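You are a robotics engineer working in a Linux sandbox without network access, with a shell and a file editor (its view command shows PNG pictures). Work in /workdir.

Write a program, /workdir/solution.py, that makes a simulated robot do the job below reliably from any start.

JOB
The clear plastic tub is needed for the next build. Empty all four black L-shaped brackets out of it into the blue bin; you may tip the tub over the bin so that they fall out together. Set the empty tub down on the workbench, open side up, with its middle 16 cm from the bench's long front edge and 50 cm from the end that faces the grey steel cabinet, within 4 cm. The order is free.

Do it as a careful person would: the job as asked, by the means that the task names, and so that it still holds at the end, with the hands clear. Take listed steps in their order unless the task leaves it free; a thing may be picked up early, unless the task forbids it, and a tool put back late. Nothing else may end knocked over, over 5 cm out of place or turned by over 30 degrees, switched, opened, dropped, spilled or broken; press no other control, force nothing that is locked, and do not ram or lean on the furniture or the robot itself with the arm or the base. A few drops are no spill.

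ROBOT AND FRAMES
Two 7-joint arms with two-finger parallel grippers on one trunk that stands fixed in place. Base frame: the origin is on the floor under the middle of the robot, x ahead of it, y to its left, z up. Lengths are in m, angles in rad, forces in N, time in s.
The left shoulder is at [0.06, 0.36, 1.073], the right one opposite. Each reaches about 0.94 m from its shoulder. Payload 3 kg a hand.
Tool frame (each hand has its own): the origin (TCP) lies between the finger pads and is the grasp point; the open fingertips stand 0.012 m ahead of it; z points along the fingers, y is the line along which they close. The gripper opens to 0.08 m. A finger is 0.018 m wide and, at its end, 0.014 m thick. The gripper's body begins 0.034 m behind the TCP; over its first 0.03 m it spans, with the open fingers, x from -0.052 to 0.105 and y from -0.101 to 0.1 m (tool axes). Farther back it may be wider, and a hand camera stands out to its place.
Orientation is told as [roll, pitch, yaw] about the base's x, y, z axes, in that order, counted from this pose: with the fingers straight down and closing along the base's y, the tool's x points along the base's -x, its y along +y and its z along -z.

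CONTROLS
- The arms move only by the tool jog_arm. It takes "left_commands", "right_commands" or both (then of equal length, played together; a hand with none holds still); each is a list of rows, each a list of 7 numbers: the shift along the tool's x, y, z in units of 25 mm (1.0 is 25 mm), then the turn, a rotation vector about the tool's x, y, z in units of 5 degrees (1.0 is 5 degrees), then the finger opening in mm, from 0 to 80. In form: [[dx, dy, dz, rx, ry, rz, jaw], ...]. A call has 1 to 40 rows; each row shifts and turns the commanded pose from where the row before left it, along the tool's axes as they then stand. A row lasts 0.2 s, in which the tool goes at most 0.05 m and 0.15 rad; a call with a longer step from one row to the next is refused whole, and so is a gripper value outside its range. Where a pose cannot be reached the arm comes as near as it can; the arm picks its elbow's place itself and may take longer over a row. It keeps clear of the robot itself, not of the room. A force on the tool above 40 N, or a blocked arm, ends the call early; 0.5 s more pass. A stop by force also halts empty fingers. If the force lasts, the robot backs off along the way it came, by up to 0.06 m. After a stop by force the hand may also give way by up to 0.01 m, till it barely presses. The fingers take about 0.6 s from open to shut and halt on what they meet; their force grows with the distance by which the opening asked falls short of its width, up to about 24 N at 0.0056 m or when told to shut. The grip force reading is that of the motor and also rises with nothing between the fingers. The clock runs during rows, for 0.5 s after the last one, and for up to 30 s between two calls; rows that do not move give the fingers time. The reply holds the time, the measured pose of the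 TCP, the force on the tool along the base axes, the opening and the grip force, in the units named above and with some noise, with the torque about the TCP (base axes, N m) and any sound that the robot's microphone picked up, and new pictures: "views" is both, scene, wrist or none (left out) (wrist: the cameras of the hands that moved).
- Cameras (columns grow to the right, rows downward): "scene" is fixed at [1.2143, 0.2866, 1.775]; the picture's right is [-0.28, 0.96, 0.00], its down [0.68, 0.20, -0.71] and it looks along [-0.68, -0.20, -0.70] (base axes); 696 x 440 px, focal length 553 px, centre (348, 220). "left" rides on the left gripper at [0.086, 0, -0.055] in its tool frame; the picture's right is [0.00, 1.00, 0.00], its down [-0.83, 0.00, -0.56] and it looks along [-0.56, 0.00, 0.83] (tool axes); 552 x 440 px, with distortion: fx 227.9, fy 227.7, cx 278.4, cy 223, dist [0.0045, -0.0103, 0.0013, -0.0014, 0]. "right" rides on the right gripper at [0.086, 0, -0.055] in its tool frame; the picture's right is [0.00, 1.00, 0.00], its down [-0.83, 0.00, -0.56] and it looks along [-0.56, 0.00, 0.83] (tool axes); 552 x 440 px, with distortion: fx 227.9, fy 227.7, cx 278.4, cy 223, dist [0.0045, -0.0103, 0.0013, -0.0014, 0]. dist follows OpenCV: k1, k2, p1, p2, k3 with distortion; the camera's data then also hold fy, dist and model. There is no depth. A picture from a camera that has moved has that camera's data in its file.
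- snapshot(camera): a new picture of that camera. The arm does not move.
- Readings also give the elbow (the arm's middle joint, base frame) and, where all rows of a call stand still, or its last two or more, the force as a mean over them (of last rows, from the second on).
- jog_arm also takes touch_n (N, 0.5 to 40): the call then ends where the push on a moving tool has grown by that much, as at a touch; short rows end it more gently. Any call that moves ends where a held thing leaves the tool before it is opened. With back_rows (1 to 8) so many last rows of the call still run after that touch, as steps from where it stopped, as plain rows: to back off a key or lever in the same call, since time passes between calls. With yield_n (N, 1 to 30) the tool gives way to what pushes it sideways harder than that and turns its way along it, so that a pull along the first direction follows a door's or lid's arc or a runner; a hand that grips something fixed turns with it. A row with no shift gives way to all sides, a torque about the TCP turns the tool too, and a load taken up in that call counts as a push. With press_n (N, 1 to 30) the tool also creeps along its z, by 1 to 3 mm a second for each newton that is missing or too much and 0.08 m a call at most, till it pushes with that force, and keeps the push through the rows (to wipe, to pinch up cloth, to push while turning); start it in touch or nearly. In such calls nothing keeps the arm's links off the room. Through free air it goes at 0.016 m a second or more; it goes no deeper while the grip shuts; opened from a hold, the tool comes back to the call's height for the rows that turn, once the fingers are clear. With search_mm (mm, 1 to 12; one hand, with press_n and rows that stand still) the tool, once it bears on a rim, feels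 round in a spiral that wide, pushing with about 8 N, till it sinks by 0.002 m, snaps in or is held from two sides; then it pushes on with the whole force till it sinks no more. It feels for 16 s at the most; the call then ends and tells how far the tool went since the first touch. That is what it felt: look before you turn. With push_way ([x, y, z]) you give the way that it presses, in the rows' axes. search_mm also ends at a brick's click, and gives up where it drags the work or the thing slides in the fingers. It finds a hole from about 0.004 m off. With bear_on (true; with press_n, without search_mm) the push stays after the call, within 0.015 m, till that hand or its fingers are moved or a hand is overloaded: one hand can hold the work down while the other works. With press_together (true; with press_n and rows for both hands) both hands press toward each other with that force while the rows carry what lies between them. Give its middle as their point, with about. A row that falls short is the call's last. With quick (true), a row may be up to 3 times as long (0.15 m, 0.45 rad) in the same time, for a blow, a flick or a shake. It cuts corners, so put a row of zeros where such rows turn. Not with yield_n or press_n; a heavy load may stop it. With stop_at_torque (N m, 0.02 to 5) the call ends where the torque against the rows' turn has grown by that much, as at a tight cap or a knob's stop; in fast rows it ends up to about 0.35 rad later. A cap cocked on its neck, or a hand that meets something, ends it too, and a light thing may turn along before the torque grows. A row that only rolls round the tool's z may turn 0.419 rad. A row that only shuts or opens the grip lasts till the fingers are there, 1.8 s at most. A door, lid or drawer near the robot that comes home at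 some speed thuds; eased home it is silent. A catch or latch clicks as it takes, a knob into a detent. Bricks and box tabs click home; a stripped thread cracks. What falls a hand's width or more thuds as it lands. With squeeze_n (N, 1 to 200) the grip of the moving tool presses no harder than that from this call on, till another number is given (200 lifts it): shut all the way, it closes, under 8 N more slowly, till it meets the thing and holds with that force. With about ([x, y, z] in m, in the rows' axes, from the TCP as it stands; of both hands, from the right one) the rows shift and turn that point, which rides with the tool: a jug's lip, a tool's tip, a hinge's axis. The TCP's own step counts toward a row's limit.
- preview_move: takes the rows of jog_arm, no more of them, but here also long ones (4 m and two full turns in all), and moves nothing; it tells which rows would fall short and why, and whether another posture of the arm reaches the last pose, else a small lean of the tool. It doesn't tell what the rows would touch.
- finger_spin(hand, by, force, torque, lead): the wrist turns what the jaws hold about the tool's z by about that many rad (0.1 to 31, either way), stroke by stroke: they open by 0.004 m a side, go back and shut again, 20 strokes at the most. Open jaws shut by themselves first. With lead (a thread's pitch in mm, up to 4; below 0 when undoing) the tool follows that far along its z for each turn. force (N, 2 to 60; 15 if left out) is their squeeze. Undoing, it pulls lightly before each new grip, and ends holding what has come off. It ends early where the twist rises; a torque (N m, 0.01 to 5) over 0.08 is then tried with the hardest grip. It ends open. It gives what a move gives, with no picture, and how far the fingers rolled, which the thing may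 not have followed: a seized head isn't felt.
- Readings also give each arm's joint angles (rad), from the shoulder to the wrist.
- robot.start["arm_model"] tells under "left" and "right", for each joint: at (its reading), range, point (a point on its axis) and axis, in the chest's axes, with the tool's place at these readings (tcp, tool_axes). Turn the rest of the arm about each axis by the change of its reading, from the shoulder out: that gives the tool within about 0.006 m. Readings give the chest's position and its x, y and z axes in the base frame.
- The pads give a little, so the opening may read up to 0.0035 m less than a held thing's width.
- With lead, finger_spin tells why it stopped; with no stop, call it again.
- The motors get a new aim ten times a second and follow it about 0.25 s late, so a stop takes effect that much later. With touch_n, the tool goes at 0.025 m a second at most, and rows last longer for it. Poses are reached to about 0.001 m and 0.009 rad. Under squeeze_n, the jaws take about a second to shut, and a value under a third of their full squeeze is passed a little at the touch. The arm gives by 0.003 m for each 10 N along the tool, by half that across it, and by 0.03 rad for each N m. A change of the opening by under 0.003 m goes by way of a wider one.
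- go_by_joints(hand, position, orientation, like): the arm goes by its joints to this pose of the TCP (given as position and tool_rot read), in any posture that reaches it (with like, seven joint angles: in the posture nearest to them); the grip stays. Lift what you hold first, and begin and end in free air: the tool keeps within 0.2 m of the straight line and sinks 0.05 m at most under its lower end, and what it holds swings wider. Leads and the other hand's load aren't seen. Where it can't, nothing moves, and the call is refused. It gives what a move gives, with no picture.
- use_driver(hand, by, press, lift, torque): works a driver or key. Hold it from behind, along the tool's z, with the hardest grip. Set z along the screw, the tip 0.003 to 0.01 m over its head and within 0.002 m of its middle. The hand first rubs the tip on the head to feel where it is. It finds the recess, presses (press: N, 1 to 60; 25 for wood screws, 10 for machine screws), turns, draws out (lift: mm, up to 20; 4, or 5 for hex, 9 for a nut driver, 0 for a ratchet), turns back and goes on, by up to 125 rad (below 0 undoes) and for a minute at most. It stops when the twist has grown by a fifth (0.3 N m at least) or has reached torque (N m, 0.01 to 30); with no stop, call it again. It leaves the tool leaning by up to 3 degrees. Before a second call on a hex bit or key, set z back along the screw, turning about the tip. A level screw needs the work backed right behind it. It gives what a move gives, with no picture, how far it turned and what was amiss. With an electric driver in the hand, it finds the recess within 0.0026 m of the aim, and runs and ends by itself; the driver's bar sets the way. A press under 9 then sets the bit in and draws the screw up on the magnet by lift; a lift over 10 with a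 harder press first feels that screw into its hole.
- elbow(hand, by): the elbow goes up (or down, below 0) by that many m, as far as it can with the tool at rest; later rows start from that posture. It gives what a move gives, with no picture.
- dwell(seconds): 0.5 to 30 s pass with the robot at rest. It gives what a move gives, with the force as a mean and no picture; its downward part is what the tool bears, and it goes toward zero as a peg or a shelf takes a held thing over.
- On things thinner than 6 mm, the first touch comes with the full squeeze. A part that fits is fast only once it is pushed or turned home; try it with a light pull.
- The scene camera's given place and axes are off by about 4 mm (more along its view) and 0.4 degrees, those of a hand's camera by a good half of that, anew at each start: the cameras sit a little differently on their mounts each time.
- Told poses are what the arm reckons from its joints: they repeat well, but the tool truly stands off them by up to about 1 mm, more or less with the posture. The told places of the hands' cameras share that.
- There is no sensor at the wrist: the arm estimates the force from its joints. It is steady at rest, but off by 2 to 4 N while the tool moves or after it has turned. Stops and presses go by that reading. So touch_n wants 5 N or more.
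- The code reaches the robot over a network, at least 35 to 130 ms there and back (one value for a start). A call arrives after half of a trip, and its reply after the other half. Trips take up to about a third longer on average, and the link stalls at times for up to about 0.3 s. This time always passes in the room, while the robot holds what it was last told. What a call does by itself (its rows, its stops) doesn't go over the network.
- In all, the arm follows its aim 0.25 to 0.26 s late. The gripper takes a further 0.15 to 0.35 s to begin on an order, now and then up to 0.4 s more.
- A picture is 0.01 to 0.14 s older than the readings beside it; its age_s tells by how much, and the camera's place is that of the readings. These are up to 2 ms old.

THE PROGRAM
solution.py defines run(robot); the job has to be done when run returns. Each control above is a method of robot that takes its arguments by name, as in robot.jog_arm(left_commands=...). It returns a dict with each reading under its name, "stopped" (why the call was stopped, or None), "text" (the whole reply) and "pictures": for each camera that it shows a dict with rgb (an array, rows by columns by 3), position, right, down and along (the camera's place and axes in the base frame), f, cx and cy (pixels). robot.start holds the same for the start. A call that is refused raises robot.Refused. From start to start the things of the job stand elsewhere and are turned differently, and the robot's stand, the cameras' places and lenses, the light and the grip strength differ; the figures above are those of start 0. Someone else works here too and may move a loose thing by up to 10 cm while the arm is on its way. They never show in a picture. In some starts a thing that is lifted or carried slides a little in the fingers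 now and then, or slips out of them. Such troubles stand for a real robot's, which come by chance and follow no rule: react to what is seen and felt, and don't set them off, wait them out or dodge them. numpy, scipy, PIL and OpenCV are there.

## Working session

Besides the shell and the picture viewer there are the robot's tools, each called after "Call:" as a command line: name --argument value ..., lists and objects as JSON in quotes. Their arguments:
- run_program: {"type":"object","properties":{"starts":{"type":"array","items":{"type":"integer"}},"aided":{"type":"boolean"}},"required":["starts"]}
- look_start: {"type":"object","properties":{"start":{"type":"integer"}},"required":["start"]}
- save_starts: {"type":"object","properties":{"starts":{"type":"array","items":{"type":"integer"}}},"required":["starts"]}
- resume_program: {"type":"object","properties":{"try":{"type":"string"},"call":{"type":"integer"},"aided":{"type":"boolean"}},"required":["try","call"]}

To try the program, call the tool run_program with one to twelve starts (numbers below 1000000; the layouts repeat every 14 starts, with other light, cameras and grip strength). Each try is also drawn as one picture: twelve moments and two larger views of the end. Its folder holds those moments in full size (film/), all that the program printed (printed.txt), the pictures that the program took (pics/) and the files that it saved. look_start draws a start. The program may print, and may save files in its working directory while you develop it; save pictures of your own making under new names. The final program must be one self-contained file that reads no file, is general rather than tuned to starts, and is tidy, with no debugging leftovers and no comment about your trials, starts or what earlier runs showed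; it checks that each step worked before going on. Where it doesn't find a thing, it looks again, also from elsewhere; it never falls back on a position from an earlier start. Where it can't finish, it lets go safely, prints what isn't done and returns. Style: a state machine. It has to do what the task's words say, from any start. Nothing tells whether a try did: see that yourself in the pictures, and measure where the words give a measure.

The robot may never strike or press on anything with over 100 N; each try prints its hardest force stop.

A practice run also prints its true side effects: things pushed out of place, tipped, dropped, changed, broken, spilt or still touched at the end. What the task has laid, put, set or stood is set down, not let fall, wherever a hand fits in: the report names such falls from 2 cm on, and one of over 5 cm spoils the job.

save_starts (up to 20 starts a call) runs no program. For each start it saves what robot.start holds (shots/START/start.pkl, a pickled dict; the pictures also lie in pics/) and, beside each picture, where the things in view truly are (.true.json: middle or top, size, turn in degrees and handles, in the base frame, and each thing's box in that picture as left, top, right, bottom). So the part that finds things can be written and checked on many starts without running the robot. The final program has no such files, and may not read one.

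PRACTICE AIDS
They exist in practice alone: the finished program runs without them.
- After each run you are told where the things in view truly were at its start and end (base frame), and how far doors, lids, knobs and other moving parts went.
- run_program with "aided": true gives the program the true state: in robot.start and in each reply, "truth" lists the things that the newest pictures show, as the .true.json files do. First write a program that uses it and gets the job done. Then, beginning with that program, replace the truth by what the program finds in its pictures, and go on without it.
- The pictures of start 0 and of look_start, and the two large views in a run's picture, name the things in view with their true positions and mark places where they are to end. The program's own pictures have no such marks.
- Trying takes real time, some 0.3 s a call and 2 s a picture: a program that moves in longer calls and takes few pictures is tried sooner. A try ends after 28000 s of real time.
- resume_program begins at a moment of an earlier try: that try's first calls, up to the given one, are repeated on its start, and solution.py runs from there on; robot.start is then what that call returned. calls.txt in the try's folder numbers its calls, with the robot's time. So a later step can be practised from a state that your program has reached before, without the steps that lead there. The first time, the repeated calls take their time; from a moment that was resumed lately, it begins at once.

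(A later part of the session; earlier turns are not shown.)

View /workdir/view/m.png

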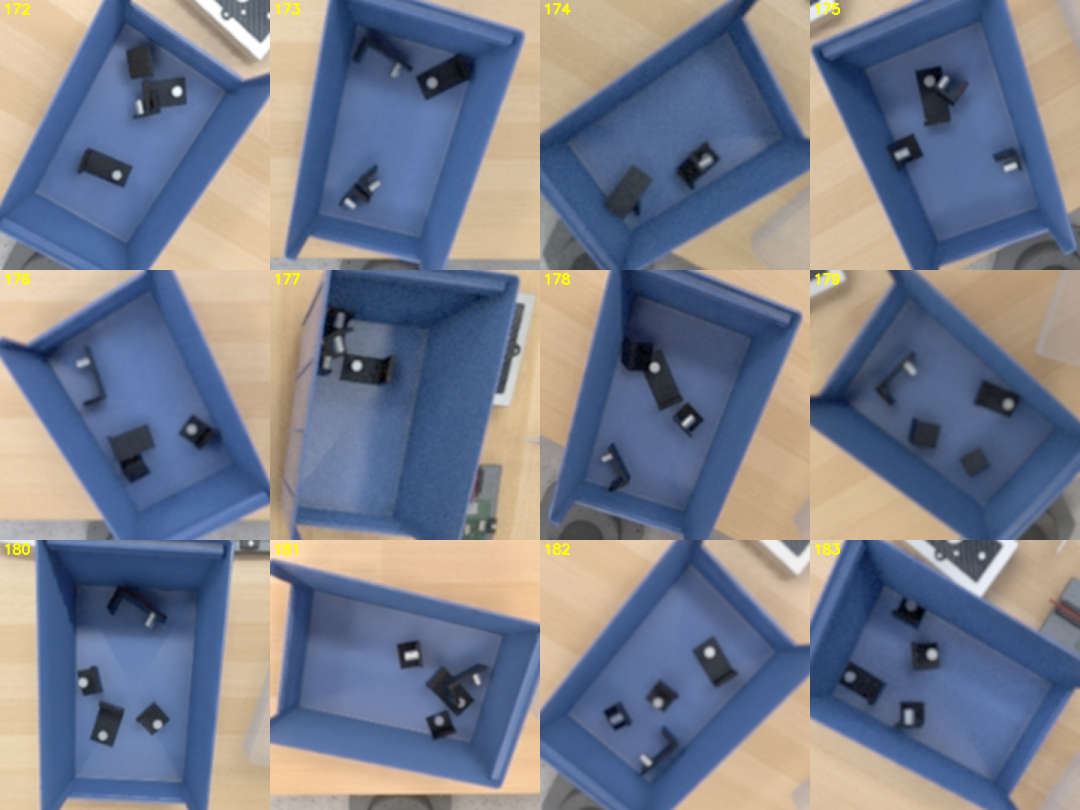

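View /workdir/view/s180.png

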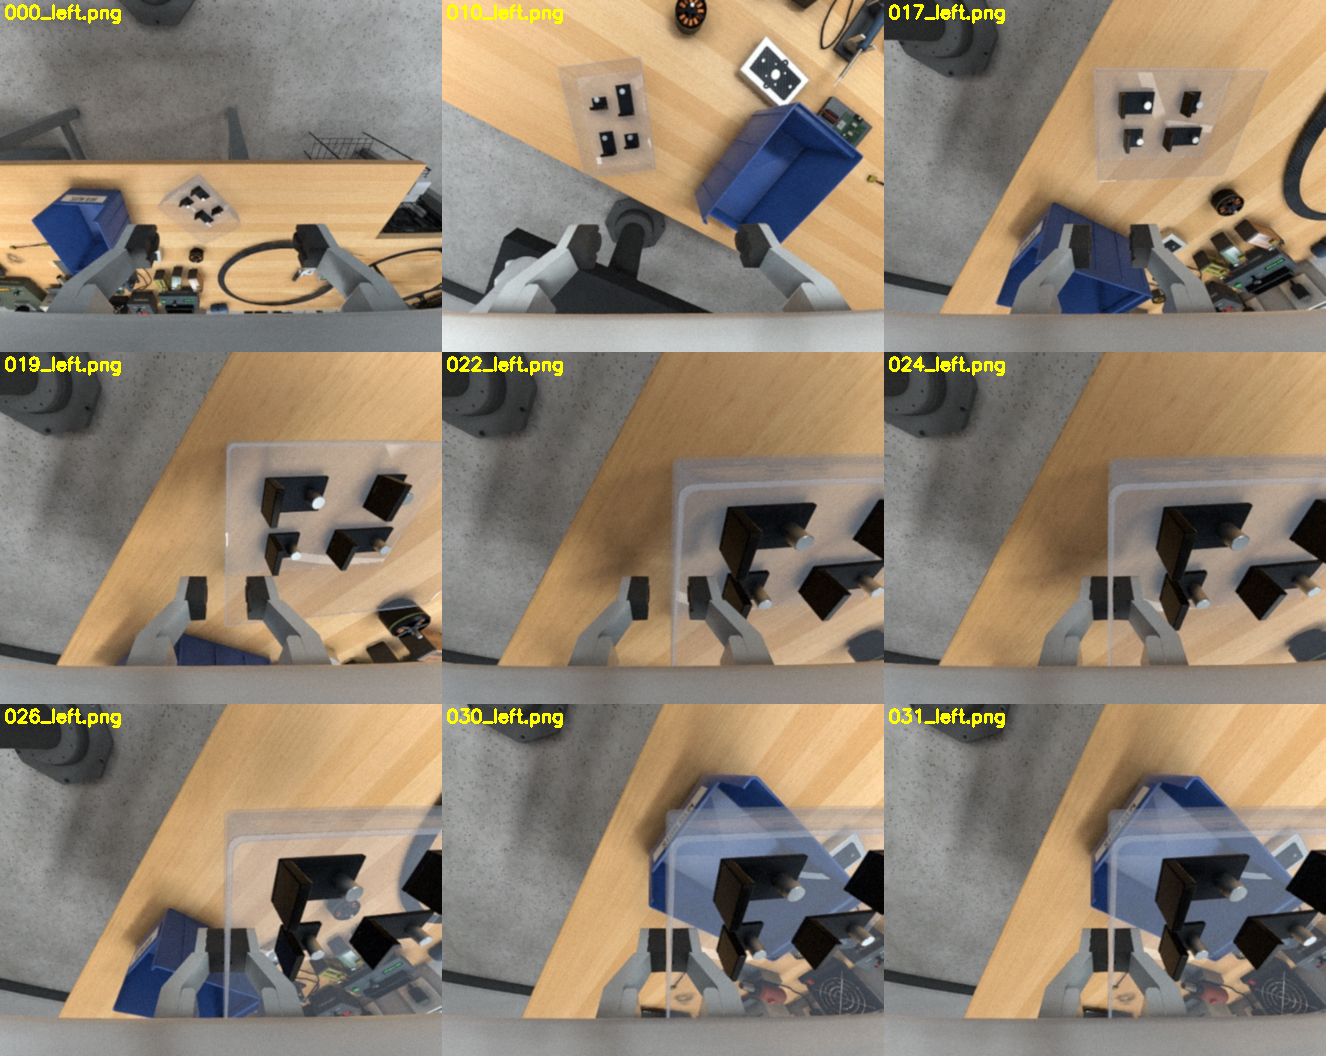

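```bash
cd /workdir; python3 - <<'E'
import glob,numpy as np,cv2
ims=[]
for d in sorted(glob.glob('runs/042_*')+glob.glob('runs/045_*')):
    best=None
    for f in sorted(glob.glob(d+'/pics/*.png'))[-9:]:
        if 'scene' in f: continue
        im=cv2.imread(f); x=im.astype(int)
        m=((x[...,0]-x[...,2])>25).astype(np.uint8); n,l,st,_=cv2.connectedComponentsWithStats(cv2.morphologyEx(m,cv2.MORPH_CLOSE,np.ones((9,9))))
        if n<2: continue
        k=1+st[1:,4].argmax(); cx,cy=st[k,0]+st[k,2]//2,st[k,1]+st[k,3]//2
        s=st[k,4]-60*np.hypot(cx-276,cy-175)
        if best is None or s>best[0]: best=(s,im,cx,cy)
    _,im,cx,cy=best
    c=cv2.getRectSubPix(im,(170,170),(float(cx),float(cy))); c=cv2.resize((255*(c/255.)**.6).astype(np.uint8),(270,270),interpolation=cv2.INTER_CUBIC)
    cv2.putText(c,d.split('start')[-1],(4,18),0,.6,(0,255,255),2); ims.append(c)
cv2.imwrite('view/old.png',np.vstack([np.hstack(ims[i:i+6]) for i in range(0,len(ims),6)]))
E
```

```text
(no output)
```

View /workdir/view/old.png

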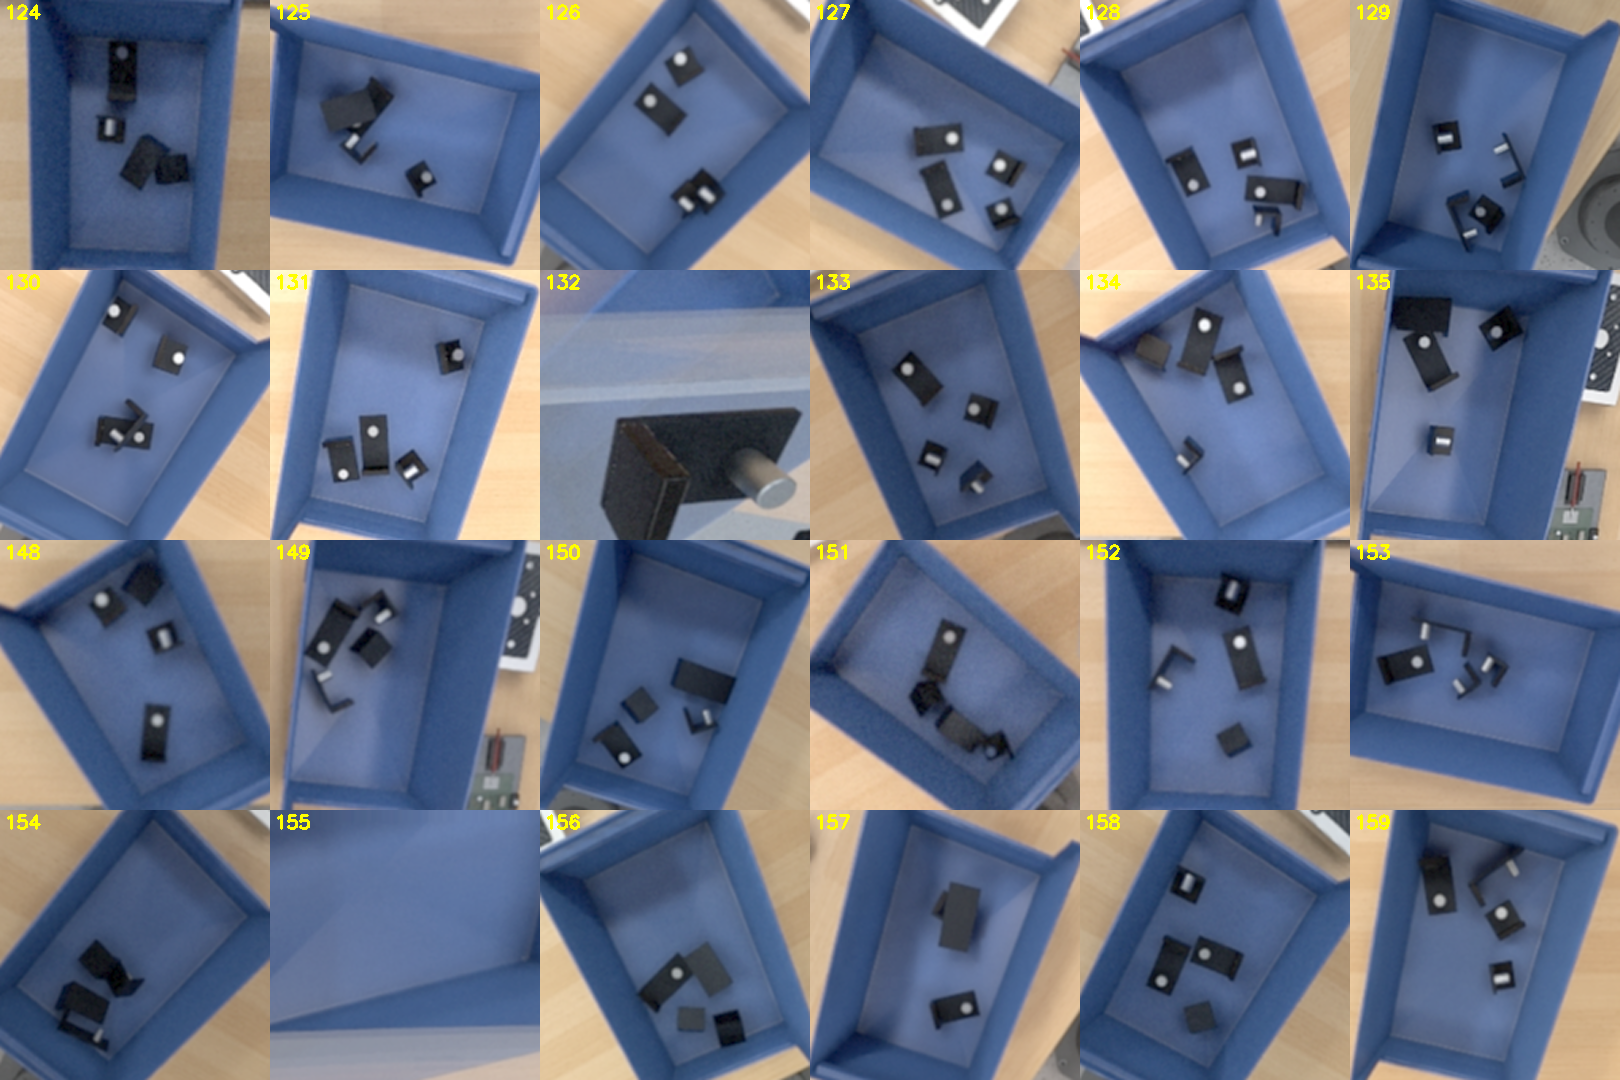

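```bash
cd /workdir; python3 - <<'E'
import glob,numpy as np,cv2
fs=sorted(glob.glob('runs/042_start132/pics/*.png'))[-4:]
cv2.imwrite('view/old.png',np.hstack([cv2.resize((255*(cv2.imread(f)/255.)**.7).astype(np.uint8),(552,440)) for f in fs[:3]]))
E
cat runs/042_start132/printed.txt; cmp solution.py dev/bak/solution_v6.py && echo tested-file; awk 'length>120' solution.py | wc -l; grep -c 'open(' solution.py
```

```text
Done: the tub is emptied into the bin and stands at its place; no bracket shows on the bench.
tested-file
0
0
```

View /workdir/view/old.png

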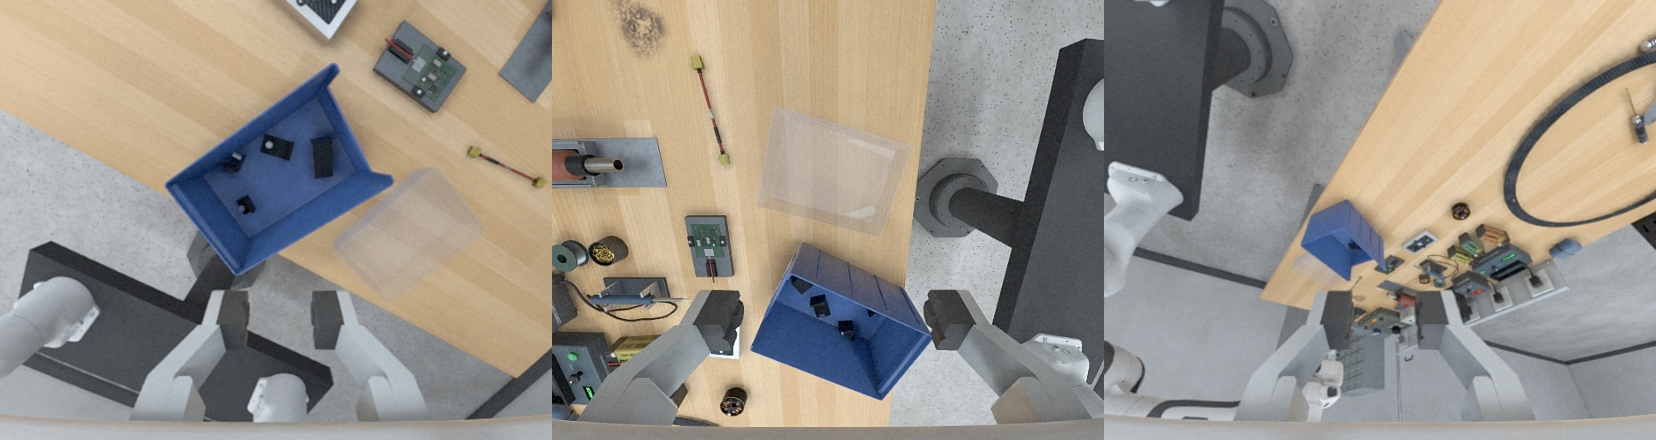

